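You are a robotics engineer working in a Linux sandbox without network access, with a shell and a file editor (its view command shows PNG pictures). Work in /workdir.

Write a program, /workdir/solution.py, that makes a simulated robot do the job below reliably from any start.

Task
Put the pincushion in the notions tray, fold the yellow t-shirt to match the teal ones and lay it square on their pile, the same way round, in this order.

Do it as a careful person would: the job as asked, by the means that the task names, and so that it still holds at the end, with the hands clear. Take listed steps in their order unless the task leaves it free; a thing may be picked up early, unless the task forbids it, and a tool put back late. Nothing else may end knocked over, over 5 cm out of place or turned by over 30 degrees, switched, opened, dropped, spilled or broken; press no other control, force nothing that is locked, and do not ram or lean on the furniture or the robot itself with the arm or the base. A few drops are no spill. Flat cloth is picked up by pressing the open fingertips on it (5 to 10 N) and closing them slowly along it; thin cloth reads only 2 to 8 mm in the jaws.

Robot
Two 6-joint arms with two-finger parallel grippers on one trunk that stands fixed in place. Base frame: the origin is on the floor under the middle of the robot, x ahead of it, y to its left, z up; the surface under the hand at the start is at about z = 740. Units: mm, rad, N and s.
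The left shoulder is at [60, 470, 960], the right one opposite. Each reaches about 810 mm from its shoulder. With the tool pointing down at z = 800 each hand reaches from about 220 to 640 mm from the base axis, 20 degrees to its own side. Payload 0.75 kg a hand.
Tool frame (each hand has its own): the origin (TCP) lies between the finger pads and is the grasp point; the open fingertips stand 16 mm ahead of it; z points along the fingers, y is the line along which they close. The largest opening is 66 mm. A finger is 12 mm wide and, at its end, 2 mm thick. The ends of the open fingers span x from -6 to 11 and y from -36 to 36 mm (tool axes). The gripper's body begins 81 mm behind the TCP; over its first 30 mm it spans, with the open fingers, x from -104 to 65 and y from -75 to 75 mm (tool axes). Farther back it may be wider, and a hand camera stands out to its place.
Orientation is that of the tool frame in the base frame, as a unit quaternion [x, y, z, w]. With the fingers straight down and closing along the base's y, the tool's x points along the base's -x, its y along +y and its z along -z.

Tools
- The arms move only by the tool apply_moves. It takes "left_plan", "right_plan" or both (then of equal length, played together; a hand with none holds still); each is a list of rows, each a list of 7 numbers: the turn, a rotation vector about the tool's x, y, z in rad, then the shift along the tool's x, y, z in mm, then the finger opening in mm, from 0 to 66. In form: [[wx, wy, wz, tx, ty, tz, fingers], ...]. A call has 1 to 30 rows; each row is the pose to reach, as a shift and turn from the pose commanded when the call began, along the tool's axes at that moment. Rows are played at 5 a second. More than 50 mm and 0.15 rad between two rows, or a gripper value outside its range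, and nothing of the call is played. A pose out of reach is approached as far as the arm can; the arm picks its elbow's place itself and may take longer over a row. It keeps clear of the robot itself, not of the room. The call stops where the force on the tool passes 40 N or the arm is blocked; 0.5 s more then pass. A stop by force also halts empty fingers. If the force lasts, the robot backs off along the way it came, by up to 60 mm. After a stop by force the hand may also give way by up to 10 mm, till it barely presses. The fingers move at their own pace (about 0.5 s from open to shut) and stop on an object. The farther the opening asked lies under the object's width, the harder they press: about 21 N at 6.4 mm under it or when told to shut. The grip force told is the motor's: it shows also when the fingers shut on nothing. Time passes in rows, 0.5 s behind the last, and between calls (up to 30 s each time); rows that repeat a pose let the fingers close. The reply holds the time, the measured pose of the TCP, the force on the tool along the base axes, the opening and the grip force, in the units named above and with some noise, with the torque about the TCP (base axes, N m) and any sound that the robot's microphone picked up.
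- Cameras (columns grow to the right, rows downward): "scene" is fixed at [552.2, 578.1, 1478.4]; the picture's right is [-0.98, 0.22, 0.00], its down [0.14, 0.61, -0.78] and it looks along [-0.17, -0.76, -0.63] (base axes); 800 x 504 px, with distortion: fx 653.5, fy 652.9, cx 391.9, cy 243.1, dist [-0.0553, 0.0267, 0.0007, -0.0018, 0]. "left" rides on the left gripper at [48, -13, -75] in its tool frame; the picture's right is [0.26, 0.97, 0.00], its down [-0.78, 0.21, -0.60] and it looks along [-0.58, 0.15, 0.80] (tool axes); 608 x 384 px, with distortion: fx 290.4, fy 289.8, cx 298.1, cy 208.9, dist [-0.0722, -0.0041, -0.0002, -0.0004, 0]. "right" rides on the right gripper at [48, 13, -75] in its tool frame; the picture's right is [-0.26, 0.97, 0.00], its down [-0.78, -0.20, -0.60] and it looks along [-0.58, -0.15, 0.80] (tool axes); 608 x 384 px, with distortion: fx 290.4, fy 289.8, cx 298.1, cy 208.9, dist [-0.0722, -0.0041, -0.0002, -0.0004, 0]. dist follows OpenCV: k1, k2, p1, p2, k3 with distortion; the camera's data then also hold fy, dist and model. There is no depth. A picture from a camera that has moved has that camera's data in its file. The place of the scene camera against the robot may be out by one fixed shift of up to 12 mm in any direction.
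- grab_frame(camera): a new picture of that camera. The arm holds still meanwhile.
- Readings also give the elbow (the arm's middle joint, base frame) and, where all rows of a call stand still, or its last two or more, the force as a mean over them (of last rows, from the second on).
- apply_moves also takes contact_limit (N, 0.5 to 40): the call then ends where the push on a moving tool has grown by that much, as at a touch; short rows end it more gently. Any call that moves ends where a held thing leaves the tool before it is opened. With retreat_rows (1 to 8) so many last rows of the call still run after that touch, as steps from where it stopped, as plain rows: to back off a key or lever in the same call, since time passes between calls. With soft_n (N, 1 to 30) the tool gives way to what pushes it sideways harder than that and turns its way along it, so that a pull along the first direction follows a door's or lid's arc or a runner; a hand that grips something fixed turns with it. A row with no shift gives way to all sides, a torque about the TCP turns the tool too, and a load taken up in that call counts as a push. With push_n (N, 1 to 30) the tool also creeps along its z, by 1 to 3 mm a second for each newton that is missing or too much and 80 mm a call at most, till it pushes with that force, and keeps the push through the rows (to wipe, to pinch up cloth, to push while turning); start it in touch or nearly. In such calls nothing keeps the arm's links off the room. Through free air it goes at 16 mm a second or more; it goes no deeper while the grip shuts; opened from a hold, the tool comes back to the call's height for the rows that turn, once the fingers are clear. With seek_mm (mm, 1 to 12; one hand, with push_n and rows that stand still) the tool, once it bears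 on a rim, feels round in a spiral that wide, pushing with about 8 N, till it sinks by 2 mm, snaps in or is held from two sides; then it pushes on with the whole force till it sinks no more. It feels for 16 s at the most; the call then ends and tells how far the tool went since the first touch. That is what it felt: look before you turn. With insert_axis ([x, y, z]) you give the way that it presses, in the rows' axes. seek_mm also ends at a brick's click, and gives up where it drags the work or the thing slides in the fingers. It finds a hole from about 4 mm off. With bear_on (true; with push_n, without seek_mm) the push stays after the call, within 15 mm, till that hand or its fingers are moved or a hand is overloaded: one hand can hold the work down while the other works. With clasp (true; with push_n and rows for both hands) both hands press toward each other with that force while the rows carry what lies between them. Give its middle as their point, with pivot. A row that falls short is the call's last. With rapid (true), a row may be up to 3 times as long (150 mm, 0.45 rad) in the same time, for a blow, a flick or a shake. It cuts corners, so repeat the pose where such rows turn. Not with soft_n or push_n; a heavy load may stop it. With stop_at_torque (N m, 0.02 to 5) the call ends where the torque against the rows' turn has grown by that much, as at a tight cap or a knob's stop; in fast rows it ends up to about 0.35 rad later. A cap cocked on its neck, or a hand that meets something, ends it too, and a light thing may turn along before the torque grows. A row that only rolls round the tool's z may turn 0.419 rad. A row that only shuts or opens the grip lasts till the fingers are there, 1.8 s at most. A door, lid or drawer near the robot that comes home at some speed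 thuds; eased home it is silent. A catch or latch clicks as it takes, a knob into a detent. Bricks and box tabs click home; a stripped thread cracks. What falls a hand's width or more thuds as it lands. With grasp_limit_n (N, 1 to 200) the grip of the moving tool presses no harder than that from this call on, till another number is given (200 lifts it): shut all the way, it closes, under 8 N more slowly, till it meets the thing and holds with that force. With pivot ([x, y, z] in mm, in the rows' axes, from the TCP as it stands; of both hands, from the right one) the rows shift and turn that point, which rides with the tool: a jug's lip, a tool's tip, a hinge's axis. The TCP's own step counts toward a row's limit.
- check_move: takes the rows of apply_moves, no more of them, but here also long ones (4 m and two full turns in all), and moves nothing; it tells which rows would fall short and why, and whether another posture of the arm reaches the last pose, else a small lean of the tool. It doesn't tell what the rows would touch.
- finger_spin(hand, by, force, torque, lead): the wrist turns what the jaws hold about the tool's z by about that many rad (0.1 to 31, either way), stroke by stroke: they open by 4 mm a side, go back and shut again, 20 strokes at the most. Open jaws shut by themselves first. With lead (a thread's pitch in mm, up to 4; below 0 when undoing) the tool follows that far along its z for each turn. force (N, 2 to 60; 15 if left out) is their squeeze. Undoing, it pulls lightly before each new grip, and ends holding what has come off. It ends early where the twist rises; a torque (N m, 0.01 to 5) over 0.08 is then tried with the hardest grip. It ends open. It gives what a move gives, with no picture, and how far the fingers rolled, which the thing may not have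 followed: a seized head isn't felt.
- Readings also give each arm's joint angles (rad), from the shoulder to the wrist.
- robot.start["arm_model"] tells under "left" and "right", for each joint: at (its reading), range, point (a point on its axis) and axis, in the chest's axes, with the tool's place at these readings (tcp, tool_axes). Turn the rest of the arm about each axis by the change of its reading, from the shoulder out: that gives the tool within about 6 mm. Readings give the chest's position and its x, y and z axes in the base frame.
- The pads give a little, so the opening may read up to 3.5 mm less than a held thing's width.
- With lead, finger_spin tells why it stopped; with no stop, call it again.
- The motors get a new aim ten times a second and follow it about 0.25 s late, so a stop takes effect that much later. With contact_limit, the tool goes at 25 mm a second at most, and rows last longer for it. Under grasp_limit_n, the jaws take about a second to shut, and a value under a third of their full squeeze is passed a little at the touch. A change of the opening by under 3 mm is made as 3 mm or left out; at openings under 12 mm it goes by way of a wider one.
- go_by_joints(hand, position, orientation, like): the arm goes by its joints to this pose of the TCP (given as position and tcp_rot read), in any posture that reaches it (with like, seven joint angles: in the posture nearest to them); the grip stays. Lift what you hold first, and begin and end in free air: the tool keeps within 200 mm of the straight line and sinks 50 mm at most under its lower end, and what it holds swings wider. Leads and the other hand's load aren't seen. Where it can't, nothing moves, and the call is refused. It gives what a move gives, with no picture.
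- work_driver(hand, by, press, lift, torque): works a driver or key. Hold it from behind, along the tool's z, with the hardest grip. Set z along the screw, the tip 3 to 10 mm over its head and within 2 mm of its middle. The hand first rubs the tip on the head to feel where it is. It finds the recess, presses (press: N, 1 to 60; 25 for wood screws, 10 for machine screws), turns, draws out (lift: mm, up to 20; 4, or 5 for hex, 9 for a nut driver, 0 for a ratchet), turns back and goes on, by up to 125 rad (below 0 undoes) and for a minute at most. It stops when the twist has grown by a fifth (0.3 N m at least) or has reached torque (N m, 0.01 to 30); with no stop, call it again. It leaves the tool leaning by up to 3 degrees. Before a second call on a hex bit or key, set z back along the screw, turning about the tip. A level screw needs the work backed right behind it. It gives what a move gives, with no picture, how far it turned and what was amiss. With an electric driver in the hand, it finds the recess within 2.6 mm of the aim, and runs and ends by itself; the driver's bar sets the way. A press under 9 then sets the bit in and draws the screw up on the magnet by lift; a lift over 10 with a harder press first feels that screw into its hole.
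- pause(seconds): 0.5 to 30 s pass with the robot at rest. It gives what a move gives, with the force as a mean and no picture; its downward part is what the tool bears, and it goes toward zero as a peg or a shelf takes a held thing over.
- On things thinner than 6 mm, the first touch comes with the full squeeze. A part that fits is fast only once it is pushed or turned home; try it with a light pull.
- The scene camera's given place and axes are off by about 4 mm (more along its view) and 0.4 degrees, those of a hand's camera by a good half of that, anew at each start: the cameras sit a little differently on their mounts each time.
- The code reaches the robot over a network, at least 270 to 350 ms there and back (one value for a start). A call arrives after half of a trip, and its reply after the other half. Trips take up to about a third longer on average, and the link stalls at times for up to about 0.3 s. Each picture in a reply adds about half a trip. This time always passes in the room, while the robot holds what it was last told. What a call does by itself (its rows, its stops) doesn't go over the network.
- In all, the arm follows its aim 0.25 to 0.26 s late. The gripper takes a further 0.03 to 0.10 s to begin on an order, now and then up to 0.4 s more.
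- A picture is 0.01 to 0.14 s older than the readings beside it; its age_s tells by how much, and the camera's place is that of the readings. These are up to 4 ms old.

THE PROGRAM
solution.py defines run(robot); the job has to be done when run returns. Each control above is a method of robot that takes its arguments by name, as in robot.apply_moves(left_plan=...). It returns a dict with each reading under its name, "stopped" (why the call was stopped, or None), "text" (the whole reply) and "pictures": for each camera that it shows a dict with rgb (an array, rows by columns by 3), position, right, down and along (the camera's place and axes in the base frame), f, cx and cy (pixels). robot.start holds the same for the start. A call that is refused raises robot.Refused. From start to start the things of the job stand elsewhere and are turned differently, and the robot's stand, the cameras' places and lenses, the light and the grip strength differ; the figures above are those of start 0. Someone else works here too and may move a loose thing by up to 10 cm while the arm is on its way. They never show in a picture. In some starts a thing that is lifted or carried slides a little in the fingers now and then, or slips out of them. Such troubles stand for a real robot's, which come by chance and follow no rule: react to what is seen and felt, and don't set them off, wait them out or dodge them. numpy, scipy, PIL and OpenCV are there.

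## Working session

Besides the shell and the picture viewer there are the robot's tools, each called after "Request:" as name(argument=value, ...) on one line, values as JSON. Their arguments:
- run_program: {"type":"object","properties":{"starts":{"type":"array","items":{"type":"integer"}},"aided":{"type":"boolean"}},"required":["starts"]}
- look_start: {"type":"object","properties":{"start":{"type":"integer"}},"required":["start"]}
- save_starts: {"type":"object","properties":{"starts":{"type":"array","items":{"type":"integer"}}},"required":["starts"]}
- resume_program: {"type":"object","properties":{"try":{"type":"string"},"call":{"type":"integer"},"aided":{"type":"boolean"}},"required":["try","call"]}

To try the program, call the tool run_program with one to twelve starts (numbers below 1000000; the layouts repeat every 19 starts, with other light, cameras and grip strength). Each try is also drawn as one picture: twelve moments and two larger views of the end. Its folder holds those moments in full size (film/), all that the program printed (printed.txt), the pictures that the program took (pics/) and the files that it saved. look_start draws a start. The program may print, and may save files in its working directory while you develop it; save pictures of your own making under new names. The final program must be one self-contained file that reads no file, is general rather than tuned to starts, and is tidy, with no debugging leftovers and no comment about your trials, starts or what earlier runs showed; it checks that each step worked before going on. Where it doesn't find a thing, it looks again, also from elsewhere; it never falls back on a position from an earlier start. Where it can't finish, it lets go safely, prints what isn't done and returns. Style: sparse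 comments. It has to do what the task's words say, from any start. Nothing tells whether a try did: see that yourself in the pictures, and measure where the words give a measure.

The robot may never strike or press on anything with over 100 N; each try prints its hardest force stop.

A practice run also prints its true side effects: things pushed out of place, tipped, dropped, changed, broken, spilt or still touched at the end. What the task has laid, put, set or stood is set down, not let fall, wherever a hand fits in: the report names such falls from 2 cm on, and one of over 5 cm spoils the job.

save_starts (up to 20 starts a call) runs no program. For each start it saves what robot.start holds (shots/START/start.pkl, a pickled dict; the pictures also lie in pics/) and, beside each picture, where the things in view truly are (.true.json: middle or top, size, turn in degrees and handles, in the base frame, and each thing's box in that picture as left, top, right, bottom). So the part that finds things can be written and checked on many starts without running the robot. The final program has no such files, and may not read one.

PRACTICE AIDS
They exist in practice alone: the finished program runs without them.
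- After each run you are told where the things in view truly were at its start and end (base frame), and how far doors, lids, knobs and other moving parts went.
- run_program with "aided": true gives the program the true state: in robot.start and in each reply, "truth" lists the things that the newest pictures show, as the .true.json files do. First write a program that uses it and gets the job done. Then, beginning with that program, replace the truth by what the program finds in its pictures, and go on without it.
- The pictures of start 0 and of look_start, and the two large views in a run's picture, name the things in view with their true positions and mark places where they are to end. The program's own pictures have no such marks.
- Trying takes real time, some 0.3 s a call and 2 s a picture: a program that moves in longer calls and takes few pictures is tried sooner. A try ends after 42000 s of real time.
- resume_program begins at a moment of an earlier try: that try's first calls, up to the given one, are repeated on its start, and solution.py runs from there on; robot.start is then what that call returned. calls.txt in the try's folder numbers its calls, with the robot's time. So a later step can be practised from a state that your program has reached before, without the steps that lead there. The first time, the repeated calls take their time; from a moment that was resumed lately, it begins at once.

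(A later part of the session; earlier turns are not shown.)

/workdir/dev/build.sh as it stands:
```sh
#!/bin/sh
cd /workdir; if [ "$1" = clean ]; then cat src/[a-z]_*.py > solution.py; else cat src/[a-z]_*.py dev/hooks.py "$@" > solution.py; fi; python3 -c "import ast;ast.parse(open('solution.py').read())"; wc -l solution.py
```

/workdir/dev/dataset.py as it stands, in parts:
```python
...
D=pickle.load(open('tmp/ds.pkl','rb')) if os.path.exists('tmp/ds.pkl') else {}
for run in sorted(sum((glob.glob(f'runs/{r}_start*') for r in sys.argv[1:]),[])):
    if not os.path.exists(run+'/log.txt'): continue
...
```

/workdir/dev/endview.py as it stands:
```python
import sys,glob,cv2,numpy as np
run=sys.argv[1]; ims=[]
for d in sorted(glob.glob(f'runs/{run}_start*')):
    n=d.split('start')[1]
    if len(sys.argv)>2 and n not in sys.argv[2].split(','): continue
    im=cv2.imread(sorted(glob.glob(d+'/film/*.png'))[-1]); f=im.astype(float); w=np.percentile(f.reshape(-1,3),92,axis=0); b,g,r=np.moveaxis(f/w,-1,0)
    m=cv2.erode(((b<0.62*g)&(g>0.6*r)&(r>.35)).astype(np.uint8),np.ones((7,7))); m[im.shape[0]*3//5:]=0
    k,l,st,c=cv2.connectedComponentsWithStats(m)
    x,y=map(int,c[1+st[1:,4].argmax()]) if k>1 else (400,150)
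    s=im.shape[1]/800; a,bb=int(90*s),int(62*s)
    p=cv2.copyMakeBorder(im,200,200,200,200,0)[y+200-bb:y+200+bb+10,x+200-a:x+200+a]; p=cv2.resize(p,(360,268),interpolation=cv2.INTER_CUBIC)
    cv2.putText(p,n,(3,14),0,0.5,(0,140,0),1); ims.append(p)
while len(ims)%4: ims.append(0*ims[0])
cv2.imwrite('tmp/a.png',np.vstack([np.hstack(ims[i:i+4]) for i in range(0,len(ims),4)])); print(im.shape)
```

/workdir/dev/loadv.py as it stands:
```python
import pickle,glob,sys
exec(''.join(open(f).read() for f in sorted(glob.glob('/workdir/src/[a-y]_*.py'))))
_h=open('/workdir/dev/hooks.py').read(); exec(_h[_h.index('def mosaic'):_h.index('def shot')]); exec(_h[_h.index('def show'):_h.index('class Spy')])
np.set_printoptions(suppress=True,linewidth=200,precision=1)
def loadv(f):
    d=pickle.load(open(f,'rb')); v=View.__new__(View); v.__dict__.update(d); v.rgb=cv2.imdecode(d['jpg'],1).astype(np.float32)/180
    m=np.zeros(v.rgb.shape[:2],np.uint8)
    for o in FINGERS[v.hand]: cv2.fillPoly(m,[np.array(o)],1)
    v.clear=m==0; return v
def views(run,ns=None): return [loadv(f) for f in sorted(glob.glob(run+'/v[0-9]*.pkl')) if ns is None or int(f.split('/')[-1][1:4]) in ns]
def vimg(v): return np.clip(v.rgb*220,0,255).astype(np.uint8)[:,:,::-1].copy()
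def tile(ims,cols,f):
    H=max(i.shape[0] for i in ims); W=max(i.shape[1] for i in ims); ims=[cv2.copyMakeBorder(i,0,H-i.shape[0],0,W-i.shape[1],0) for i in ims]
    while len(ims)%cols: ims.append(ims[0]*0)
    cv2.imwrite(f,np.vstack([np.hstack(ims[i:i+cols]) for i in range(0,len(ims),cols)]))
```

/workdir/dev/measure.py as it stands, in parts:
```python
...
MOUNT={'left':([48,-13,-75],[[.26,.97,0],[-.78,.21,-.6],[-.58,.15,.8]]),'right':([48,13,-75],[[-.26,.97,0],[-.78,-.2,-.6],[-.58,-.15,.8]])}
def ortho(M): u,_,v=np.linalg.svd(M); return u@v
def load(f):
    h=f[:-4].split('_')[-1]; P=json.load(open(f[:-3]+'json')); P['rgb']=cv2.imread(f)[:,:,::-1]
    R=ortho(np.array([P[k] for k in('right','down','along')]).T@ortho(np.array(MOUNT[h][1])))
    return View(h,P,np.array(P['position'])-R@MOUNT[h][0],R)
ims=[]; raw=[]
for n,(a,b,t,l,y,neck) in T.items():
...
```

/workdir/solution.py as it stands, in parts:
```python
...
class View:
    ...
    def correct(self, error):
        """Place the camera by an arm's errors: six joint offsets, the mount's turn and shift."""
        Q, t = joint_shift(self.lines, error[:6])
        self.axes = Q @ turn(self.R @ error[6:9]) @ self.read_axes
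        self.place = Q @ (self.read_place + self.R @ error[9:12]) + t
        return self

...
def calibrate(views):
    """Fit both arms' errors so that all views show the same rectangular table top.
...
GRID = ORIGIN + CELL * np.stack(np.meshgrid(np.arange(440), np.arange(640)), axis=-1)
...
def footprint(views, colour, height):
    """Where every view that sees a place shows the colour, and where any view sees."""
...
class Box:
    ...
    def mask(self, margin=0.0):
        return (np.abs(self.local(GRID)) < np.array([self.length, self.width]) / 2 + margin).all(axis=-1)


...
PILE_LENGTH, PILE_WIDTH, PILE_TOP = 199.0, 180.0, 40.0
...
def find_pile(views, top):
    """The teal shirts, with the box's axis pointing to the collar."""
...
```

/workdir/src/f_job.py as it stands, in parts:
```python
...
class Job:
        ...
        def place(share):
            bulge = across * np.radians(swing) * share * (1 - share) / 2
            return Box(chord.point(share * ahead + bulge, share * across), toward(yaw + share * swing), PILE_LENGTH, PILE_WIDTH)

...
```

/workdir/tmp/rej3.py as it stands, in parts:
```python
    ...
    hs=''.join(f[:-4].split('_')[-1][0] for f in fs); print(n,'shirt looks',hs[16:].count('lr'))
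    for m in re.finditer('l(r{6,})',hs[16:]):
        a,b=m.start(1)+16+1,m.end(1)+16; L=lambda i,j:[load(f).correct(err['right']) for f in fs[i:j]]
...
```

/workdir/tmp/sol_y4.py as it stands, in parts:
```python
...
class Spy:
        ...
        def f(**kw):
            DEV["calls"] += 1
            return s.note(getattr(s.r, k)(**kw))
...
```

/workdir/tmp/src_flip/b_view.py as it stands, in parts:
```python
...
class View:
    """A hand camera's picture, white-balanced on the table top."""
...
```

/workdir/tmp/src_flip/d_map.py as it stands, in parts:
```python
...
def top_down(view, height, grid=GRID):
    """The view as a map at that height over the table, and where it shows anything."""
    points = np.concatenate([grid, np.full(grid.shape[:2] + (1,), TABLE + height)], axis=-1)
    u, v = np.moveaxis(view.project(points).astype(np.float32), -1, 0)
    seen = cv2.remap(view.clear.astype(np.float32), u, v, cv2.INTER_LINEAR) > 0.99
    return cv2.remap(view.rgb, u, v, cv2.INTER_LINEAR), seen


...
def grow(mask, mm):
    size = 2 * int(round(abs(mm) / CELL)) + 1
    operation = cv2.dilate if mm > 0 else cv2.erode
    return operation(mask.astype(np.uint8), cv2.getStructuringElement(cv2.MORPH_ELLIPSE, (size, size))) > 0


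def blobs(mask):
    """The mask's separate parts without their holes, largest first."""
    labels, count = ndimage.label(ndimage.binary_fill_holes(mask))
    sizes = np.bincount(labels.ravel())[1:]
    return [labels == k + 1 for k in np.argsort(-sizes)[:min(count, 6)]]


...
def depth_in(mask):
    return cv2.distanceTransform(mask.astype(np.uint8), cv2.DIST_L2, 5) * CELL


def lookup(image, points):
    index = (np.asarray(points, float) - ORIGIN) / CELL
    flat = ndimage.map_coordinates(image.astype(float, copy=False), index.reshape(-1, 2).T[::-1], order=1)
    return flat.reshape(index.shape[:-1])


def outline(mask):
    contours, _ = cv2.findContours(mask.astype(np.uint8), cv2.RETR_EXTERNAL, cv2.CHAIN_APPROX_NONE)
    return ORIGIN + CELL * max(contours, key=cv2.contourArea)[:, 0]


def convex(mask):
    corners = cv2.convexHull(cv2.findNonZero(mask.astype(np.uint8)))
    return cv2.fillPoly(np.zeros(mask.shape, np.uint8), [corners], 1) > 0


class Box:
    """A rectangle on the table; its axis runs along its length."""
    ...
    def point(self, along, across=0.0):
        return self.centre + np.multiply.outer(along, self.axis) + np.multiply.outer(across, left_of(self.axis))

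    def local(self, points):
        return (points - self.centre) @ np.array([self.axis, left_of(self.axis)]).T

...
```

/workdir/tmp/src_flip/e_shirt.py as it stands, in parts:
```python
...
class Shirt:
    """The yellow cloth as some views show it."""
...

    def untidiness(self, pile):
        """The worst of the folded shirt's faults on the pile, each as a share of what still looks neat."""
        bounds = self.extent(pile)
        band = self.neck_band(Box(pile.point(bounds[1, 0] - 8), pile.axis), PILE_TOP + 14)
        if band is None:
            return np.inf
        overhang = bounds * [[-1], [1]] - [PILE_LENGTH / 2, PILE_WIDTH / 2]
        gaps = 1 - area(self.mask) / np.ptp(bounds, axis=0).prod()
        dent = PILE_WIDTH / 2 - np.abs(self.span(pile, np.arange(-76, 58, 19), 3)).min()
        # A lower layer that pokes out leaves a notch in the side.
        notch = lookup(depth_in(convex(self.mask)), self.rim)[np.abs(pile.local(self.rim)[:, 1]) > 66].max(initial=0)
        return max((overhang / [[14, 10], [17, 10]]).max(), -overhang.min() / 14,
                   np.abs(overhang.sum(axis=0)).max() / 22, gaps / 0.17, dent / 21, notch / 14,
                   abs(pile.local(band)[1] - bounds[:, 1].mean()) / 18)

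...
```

```bash
cd /workdir && cat > tmp/true044.py <<'E'
# 668: no true end pose of the pile was reported; assumed from the shirt
T={668:((324,-542),(320,-546),(354,-537,-85),(351,-534),(343,-537),(455,-538)),
680:((324,-361),(320,-365),(324,-360,-77),(319,-357),(313,-373),(414,-337)),
671:((363,-457),(359,-462),(367,-450,-76),(367,-443),(360,-458),(468,-438)),
676:((299,-260),(295,-267),(298,-255,-88),(303,-253),(295,-255),(395,-260))}
E
python3 dev/measure.py 044; cp tmp/b.png tmp/m044.png; python3 dev/endview.py 044; cp tmp/a.png tmp/e044.png; python3 tmp/rej3.py 044;  python3 dev/looks.py 044 668 0 56; cp tmp/a.png tmp/a1.png; python3 dev/looks.py 044 668 56 112; cp tmp/a.png tmp/a2.png
```

```text
(400, 640, 3)
668 shirt looks 103
   lay without a stack 6
   1.11 over b/r/f/l [-4.  0. 10.  0.] |
   1.09 over b/r/f/l [ -8.   5.  18. -13.] |
680 shirt looks 9
   0.94 over b/r/f/l [-2.  8.  4.  2.] |   0.86 over b/r/f/l [-2.  4.  4.  2.] |
671 shirt looks 11
   0.79 over b/r/f/l [-2.  6. 14.  6.] |
676 shirt looks 27
   1.0 over b/r/f/l [-10.  -1.  10.  -7.] |
   1.51 over b/r/f/l [-4. 12. 10. -2.] |   0.91 over b/r/f/l [-4.  4.  8. -2.] |
sides [ 173.  837. -739.  266.]
sides [ 173.  837. -739.  266.]Traceback (most recent call last):
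  File "/workdir/dev/measure.py", line 22, in <module>
    S=Shirt(blobs(grow(grow(hull&top&P.mask(60),-4),2))[0],W); e=S.extent(P); sp=S.span(P,np.arange(-80,61,20),3)
            ~~~~~~~~~~~~~~~~~~~~~~~~~~~~~~~~~~~~~~~~~~~^^^
IndexError: list index out of range
```

View /workdir/tmp/m044.png

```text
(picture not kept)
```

View /workdir/tmp/e044.png

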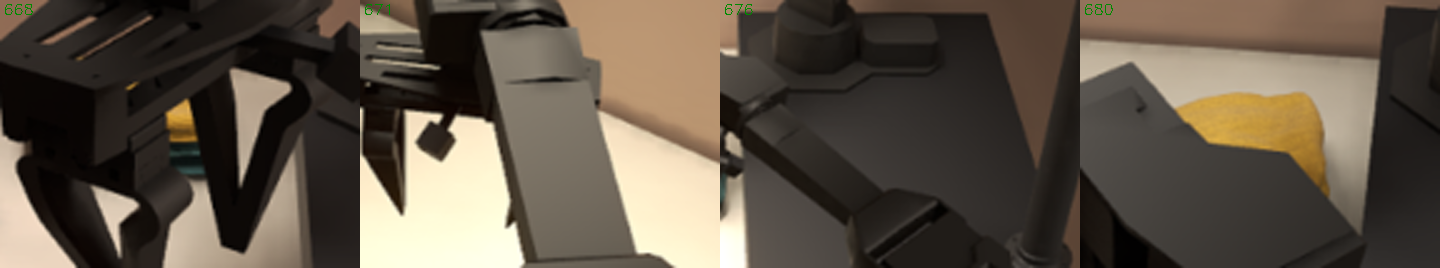

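```bash
cd /workdir && ls runs/044_start668/pics/*.png | wc -l; ls runs/044_start668/pics/*.png | sed -n '28,48p;$p'; for f in dev/measure.py tmp/rej3.py dev/looks.py; do sed -i "s#sorted(glob.glob(\(f'runs/{run[^']*pics/\*.png'\)))#sorted(glob.glob(\1),key=lambda f:int(f.split('/')[-1].split('_')[0]))#" $f; done; rm keep/044_668.pkl; python3 dev/measure.py 044 && cp tmp/b.png tmp/m044.png; python3 tmp/rej3.py 044 | head -8;  python3 dev/looks.py 044 668 0 56; cp tmp/a.png tmp/a1.png; python3 dev/looks.py 044 668 56 112; cp tmp/a.png tmp/a2.png
```

```text
265
runs/044_start668/pics/094_left.png
runs/044_start668/pics/095_right.png
runs/044_start668/pics/1006_left.png
runs/044_start668/pics/1007_right.png
runs/044_start668/pics/1013_left.png
runs/044_start668/pics/1014_right.png
runs/044_start668/pics/1021_left.png
runs/044_start668/pics/1022_right.png
runs/044_start668/pics/1025_right.png
runs/044_start668/pics/1027_right.png
runs/044_start668/pics/1035_right.png
runs/044_start668/pics/1037_right.png
runs/044_start668/pics/103_left.png
runs/044_start668/pics/1046_right.png
runs/044_start668/pics/1048_right.png
runs/044_start668/pics/1050_right.png
runs/044_start668/pics/105_right.png
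runs/044_start668/pics/1060_right.png
runs/044_start668/pics/1062_right.png
runs/044_start668/pics/1064_right.png
runs/044_start668/pics/113_left.png
runs/044_start668/pics/999_right.png
668 bias [ 3. -3.] size [207. 186.] over back/right/front/left [ 1. -1.  7.  7.] side min 75.0 mid [-11.   1.] neck [101. -10.] pile moved 30 33
680 bias [-2.  1.] size [200. 186.] over back/right/front/left [ 1. 10.  0. -4.] side min 75.0 mid [-14. -10.] neck [93.  2.] pile moved 1 8
671 bias [-5.  6.] size [210. 195.] over back/right/front/left [-1. 11. 12.  4.] side min 87.0 mid [-9. -6.] neck [101. -13.] pile moved 8 21
676 bias [7. 4.] size [206. 185.] over back/right/front/left [-2. 13.  9. -8.] side min 74.0 mid [-3.  0.] neck [97. -8.] pile moved 5 16
668 shirt looks 103
   1.11 over b/r/f/l [-4.  0. 10.  0.] |
   1.09 over b/r/f/l [ -8.   5.  18. -13.] |
   0.89 over b/r/f/l [-2.  5. 12.  5.] |
680 shirt looks 9
   0.94 over b/r/f/l [-2.  8.  4.  2.] |   0.86 over b/r/f/l [-2.  4.  4.  2.] |
671 shirt looks 11
   0.79 over b/r/f/l [-2.  6. 14.  6.] |
sides [ 173.  837. -739.  266.]
sides [ 173.  837. -739.  266.]
```

View /workdir/tmp/m044.png

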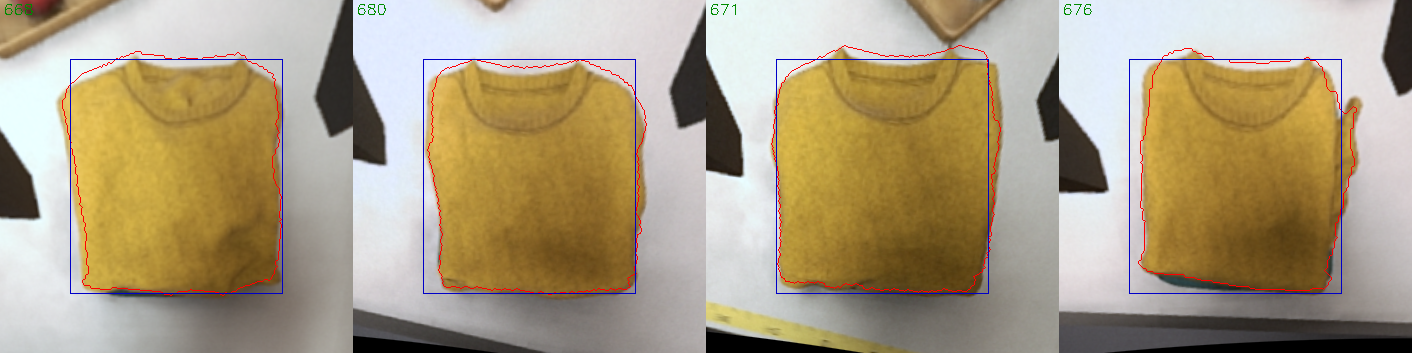

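View /workdir/tmp/a1.png

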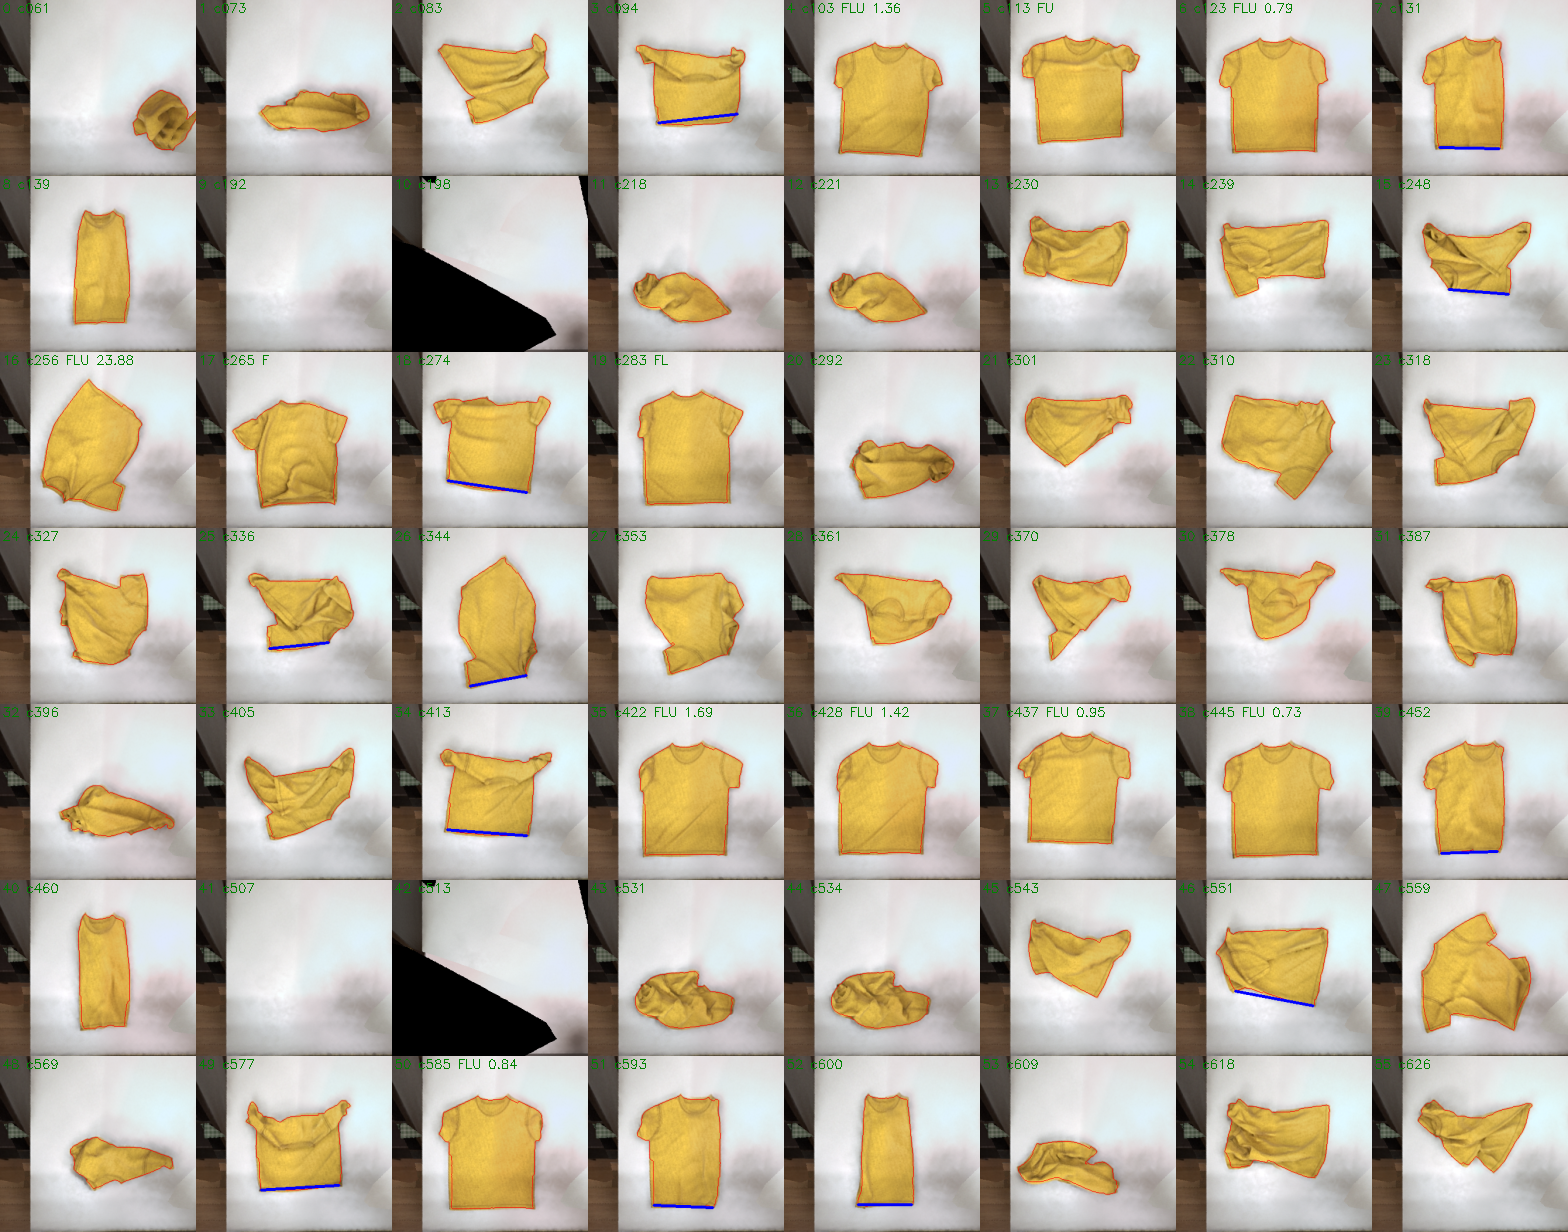

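View /workdir/tmp/a2.png

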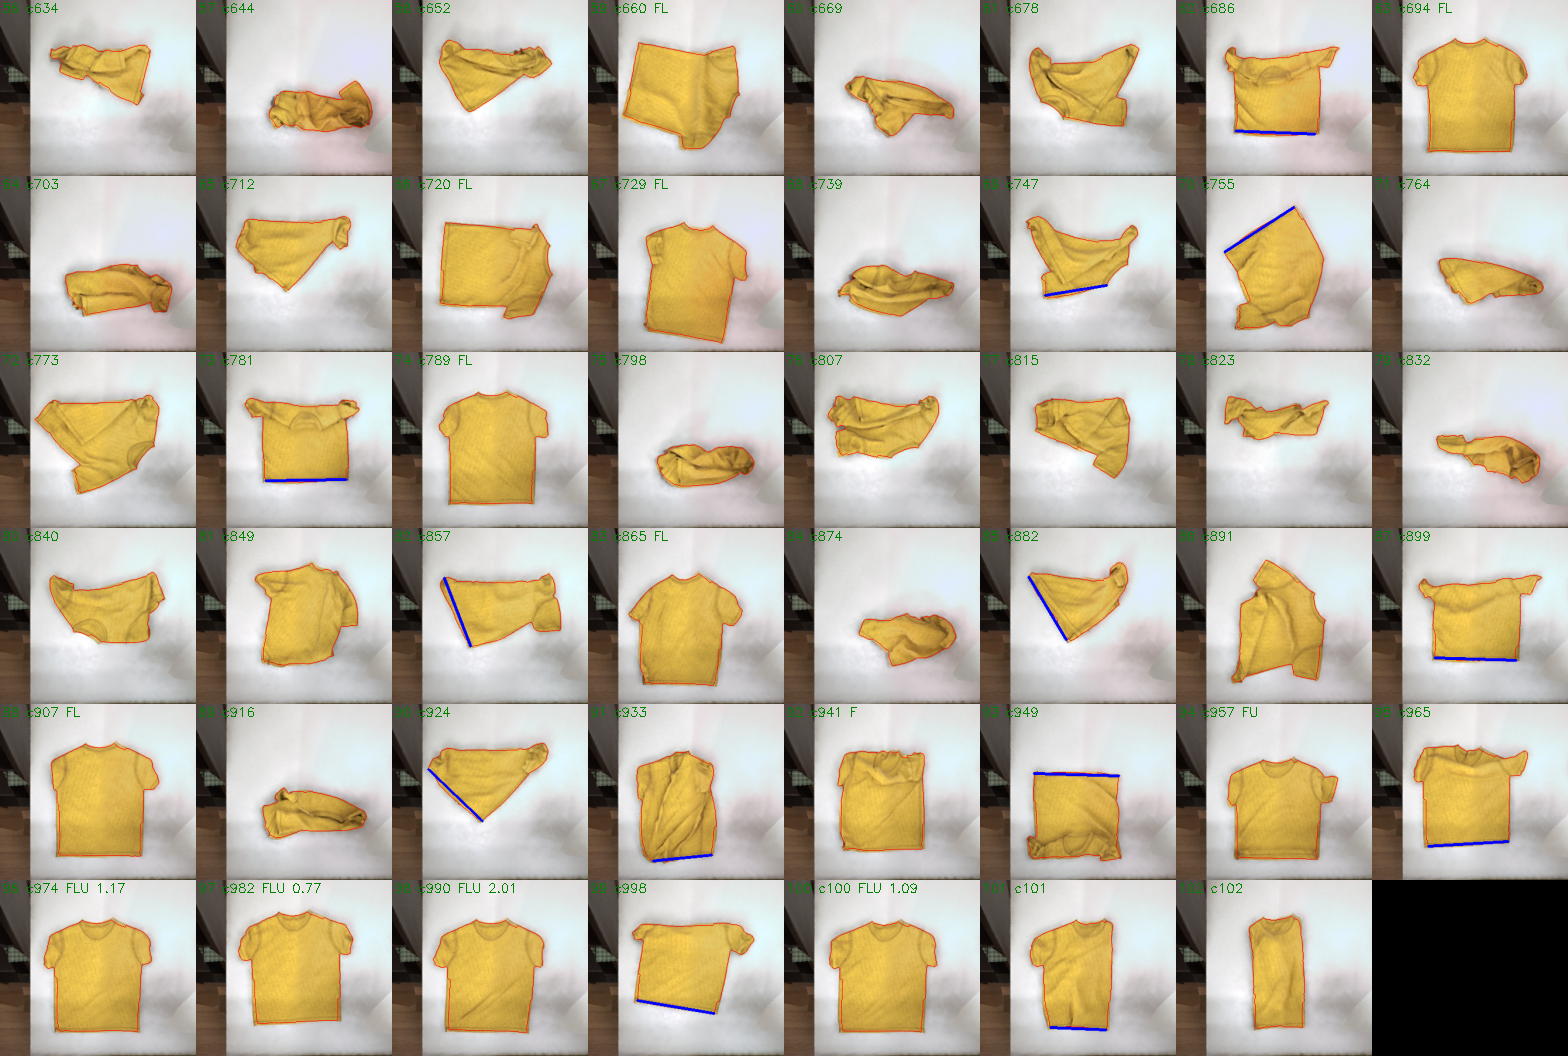

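```bash
cd /workdir && cat > dev/keepstacks.py <<'E'
# cache the last stack check of every lay: keep/stacks.pkl
src=open('dev/measure.py').read(); exec(src[:src.index('run=sys')]); exec(src[src.index('MOUNT='):src.index('ims=[]; raw')]); import os,re
D=pickle.load(open('keep/stacks.pkl','rb')) if os.path.exists('keep/stacks.pkl') else {}
for d in sorted(sum([glob.glob(f'runs/{r}_start*') for r in sys.argv[1:]],[])):
    fs=[f for f in sorted(glob.glob(d+'/pics/*.png'),key=lambda f:int(f.split('/')[-1].split('_')[0])) if not f.split('/')[-1].startswith('000')]
    err,sides,_=calibrate([load(f) for f in fs[:13]])
    top=((GRID>[sides[0]+3,sides[2]+8])&(GRID<[sides[1]-8,sides[3]-2])).all(axis=-1)
    hs=''.join(f[:-4].split('_')[-1][0] for f in fs); q=0
    for m in re.finditer('l(r{6,})',hs[16:]):
        a,b=m.start(1)+16+1,m.end(1)+16; L=lambda i,j:[load(f).correct(err['right']) for f in fs[i:j]]
        k=a+2; ok=False
        while k+5<=b:
            W=L(k+2,k+5); hull=np.any([footprint(W,is_yellow,h)[0] for h in range(28,77,8)],axis=0); P=find_pile(L(k,k+2),top)
            if P is not None and hull[P.mask(-40)].mean()>.8: ok=True; break
            k+=2
        if not ok: continue
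        last=None
        for j in range(k+2,b-2,3):
            W=L(j,j+3); hull=np.any([footprint(W,is_yellow,h)[0] for h in range(28,77,8)],axis=0)
            if not hull[P.mask(-40)].mean()>.8 or j+6>b: break
            last=j
        if last:
            D[f'{d.split("start")[1]}.{q}']=(err['right'],sides,vars(P),[(json.load(open(f[:-3]+'json')),cv2.imencode('.jpg',cv2.imread(f),[1,99])[1]) for f in fs[last:last+3]]); q+=1
pickle.dump(D,open('keep/stacks.pkl','wb')); print(list(D))
E
python3 dev/keepstacks.py 040 044; sed -n '/^def top_down/,/^def blobs/p' solution.py; grep -n "def is_yellow" -A4 solution.py; grep -n "^def outline" -A8 solution.py; ls tmp/*.pkl
```

```text
['570.0', '573.0', '573.1', '576.0', '576.1', '579.0', '580.0', '580.1', '581.0', '581.1', '582.0', '585.0', '587.0', '588.0', '668.0', '668.1', '668.2', '671.0', '676.0', '676.1', '680.0']
def top_down(view, height, grid=GRID):
    """The view as a map at that height over the table, and where it shows anything."""
    points = np.concatenate([grid, np.full(grid.shape[:2] + (1,), TABLE + height)], axis=-1)
    u, v = np.moveaxis(view.project(points).astype(np.float32), -1, 0)
    seen = cv2.remap(view.clear.astype(np.float32), u, v, cv2.INTER_LINEAR) > 0.99
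    return cv2.remap(view.rgb, u, v, cv2.INTER_LINEAR), seen


def footprint(views, colour, height):
    """Where every view that sees a place shows the colour, and where any view sees."""
    agreed, known = np.ones(GRID.shape[:2], bool), np.zeros(GRID.shape[:2], bool)
    for view in views:
        rgb, seen = top_down(view, height)
        match = colour(*np.moveaxis(cv2.GaussianBlur(rgb, (0, 0), 0.6), -1, 0))
        seen &= match | ~grow(rgb.max(axis=2) < 0.28, 4)
        agreed &= match | ~seen
        known |= seen
    return agreed & known, known


def seam_map(views, colour, height):
    """Thin dark lines on cloth of that colour."""
    seams = np.zeros(GRID.shape[:2], np.float32)
    for view in views:
        rgb, seen = top_down(view, height)
        shade = np.log(rgb[..., 1] + 0.05)
        inside = grow(seen & colour(*np.moveaxis(rgb, -1, 0)), -6)
        ridge = cv2.GaussianBlur(shade, (0, 0), 3.0) - cv2.GaussianBlur(shade, (0, 0), 0.9)
        seams = np.maximum(seams, np.where(inside, ridge, 0))
    return seams


def grow(mask, mm):
    size = 2 * int(round(abs(mm) / CELL)) + 1
    operation = cv2.dilate if mm > 0 else cv2.erode
    return operation(mask.astype(np.uint8), cv2.getStructuringElement(cv2.MORPH_ELLIPSE, (size, size))) > 0


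def blobs(mask):
474:def is_yellow(r, g, b):
475-    return (b < 0.66 * g) & (g > 0.55 * r) & (g < 1.05 * r) & (r > 0.15)
476-
477-
478-def is_red(r, g, b):
549:def outline(mask):
550-    contours, _ = cv2.findContours(mask.astype(np.uint8), cv2.RETR_EXTERNAL, cv2.CHAIN_APPROX_NONE)
551-    return ORIGIN + CELL * max(contours, key=cv2.contourArea)[:, 0]
552-
553-
554-def convex(mask):
555-    corners = cv2.convexHull(cv2.findNonZero(mask.astype(np.uint8)))
556-    return cv2.fillPoly(np.zeros(mask.shape, np.uint8), [corners], 1) > 0
557-
tmp/allst.pkl
tmp/cands.pkl
tmp/flats.pkl
tmp/hems.pkl
tmp/necks.pkl
tmp/stacks.pkl
```

```bash
cd /workdir && cat > dev/notch2.py <<'E'
src=open('dev/measure.py').read(); exec(src[:src.index('run=sys')]); exec(src[src.index('MOUNT='):src.index('ims=[]; raw')])
D=pickle.load(open('keep/stacks.pkl','rb')); ims=[]
def views_of(err,L):
    out=[]
    for p,j in L:
        p=dict(p); p['rgb']=cv2.imdecode(j,1)[:,:,::-1]; h='right'; R=ortho(np.array([p[k] for k in('right','down','along')]).T@ortho(np.array(MOUNT[h][1])))
        out.append(View(h,p,np.array(p['position'])-R@MOUNT[h][0],R).correct(err))
    return out
for name,(err,sides,pv,L) in D.items():
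    W=views_of(err,L); P=Box.__new__(Box); P.__dict__.update(pv)
    top=((GRID>[sides[0]+3,sides[2]+8])&(GRID<[sides[1]-8,sides[3]-2])).all(axis=-1)
    hull=np.any([footprint(W,is_yellow,h)[0] for h in range(28,77,8)],axis=0)
    S=Shirt(blobs(grow(grow(hull&top&P.mask(150),-4),2))[0],W); loc=P.local(GRID); N=[]
    for v in W:
        m,seen=footprint([v],is_yellow,55); m=blobs(m&grow(S.mask,14))[0]; rim=outline(m); l=P.local(rim)
        ok=(np.abs(l[:,1])>66)&(lookup(grow(seen,-6),rim)>.5)
        N.append(lookup(depth_in(convex(m)),rim)[ok].max(initial=0))
    n0=lookup(depth_in(convex(S.mask)),S.rim)[np.abs(P.local(S.rim)[:,1])>66].max(initial=0)
    print(name,round(S.untidiness(P),2),round(n0),np.round(N),[P.local(v.place[:2]).round().tolist() for v in W] if name=='676.1' else '')
    g=P.point(*np.meshgrid(np.arange(125,-125,-1.4),np.arange(125,-125,-1.4),indexing='ij'))
    for v,n in zip(W,N):
        im=np.clip(top_down(v,55,g)[0]*225,0,255).astype(np.uint8)[:,:,::-1].copy(); cv2.putText(im,f'{name} {n:.0f}',(3,12),0,.4,(0,120,0),1); ims.append(im)
tile(ims,9,'tmp/b.png')
E
python3 dev/notch2.py
```

```text
570.0 0.91 8 [8. 9. 8.] 
573.0 1.39 6 [6. 6. 6.] 
573.1 0.91 6 [4. 6. 6.] 
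576.0 0.85 8 [ 4. 10.  8.] 
576.1 0.67 6 [4. 8. 4.] 
579.0 0.61 8 [10.  8.  6.] 
580.0 1.02 13 [ 8.  9. 12.] 
580.1 0.54 6 [6. 7. 4.] 
581.0 1.06 12 [6. 6. 8.] 
581.1 0.6 6 [4. 6. 6.] 
582.0 0.91 13 [ 7. 11. 13.] 
585.0 0.7 8 [6. 6. 8.] 
587.0 0.79 9 [6. 6. 9.] 
588.0 0.72 9 [9. 8. 4.] 
668.0 1.0 8 [4. 7. 6.] 
668.1 1.09 7 [6. 8. 4.] 
668.2 0.89 12 [10.  8.  8.] 
671.0 0.79 8 [8. 8. 6.] 
676.0 1.0 14 [10. 12.  6.] 
676.1 0.77 11 [16. 20.  8.] [[-97.0, 165.0], [-55.0, 7.0], [-74.0, -123.0]]
680.0 0.86 12 [4. 9. 4.] 
```

View /workdir/tmp/b.png

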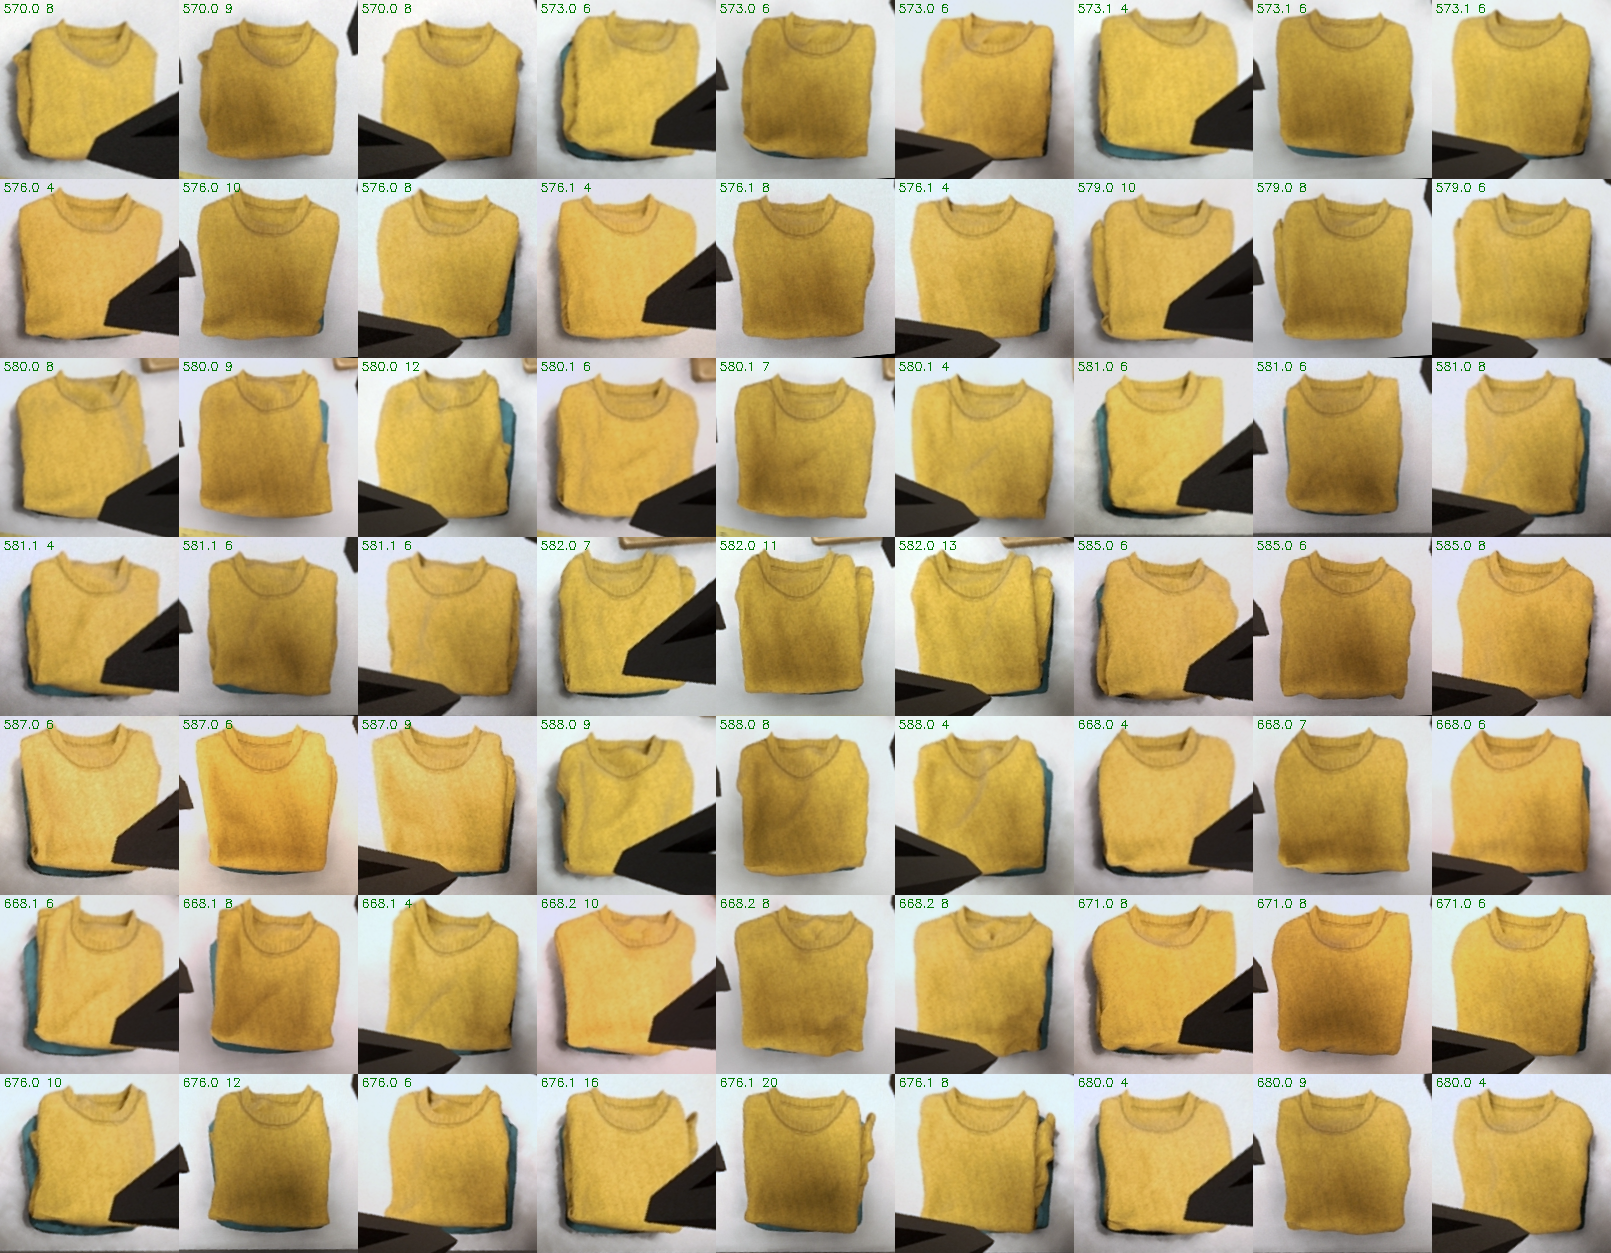

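```bash
cd /workdir && grep -n "PILE_TOP" src/*.py | head -3; python3 - <<'E'
p='src/e_shirt.py'; s=open(p).read()
old=s[s.index('        # A lower layer that pokes out leaves a notch in the side.\n'):s.index('        return max((overhang /')]
s=s.replace(old,'').replace('dent / 21, notch / 14,','dent / 21, self.notch(pile) / 11.5,')
s=s.replace('''    def untidiness(self, pile):''','''    def notch(self, pile):
        """The deepest notch that any view shows in the folded shirt's sides; a layer that pokes out leaves one."""
        deepest = 0.0
        for view in self.views:
            cloth, seen = footprint([view], is_yellow, PILE_TOP + 14)
            for part in blobs(cloth & grow(self.mask, 14))[:1]:
                rim = outline(part)
                on_side = (np.abs(pile.local(rim)[:, 1]) > 66) & (lookup(grow(seen, -6), rim) > 0.5)
                deepest = lookup(depth_in(convex(part)), rim)[on_side].max(initial=deepest)
        return deepest

    def untidiness(self, pile):''')
open(p,'w').write(s)
E
dev/build.sh clean; diff tmp/solution_044.py solution.py; sed -i 's/round(n0),np.round(N)/round(S.notch(P),1),np.round(N)/' dev/notch2.py; python3 dev/notch2.py; cp solution.py tmp/solution_045.py
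```

```text
src/d_map.py:119:PILE_LENGTH, PILE_WIDTH, PILE_TOP = 199.0, 180.0, 40.0
src/d_map.py:155:    parts = blobs(grow(grow(footprint(views, is_teal, PILE_TOP / 2 - 2)[0] & top, -4), 4))
src/d_map.py:158:    seams, box = seam_map(views, is_teal, PILE_TOP), Box.around(parts[0])
1429 solution.py
767a768,778
>     def notch(self, pile):
>         """The deepest notch that any view shows in the folded shirt's sides; a layer that pokes out leaves one."""
>         deepest = 0.0
>         for view in self.views:
>             cloth, seen = footprint([view], is_yellow, PILE_TOP + 14)
>             for part in blobs(cloth & grow(self.mask, 14))[:1]:
>                 rim = outline(part)
>                 on_side = (np.abs(pile.local(rim)[:, 1]) > 66) & (lookup(grow(seen, -6), rim) > 0.5)
>                 deepest = lookup(depth_in(convex(part)), rim)[on_side].max(initial=deepest)
>         return deepest
> 
777,778d787
<         # A lower layer that pokes out leaves a notch in the side.
<         notch = lookup(depth_in(convex(self.mask)), self.rim)[np.abs(pile.local(self.rim)[:, 1]) > 66].max(initial=0)
780c789
<                    np.abs(overhang.sum(axis=0)).max() / 22, gaps / 0.17, dent / 21, notch / 14,
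---
>                    np.abs(overhang.sum(axis=0)).max() / 22, gaps / 0.17, dent / 21, self.notch(pile) / 11.5,
570.0 0.91 10.0 [8. 9. 8.] 
573.0 1.39 6.0 [6. 6. 6.] 
573.1 0.91 8.0 [4. 6. 6.] 
576.0 0.87 10.0 [ 4. 10.  8.] 
576.1 0.7 8.0 [4. 8. 4.] 
579.0 0.76 8.8 [10.  8.  6.] 
580.0 1.02 11.6 [ 8.  9. 12.] 
580.1 0.63 7.2 [6. 7. 4.] 
581.0 1.06 8.0 [6. 6. 8.] 
581.1 0.6 6.0 [4. 6. 6.] 
582.0 1.15 13.2 [ 7. 11. 13.] 
585.0 0.7 6.4 [6. 6. 8.] 
587.0 0.79 8.8 [6. 6. 9.] 
588.0 0.76 8.8 [9. 8. 4.] 
668.0 1.0 6.0 [4. 7. 6.] 
668.1 1.09 8.0 [6. 8. 4.] 
668.2 0.87 10.0 [10.  8.  8.] 
671.0 0.79 8.0 [8. 8. 6.] 
676.0 1.04 12.0 [10. 12.  6.] 
676.1 1.91 22.0 [16. 20.  8.] [[-97.0, 165.0], [-55.0, 7.0], [-74.0, -123.0]]
680.0 0.83 8.8 [4. 9. 4.] 
```

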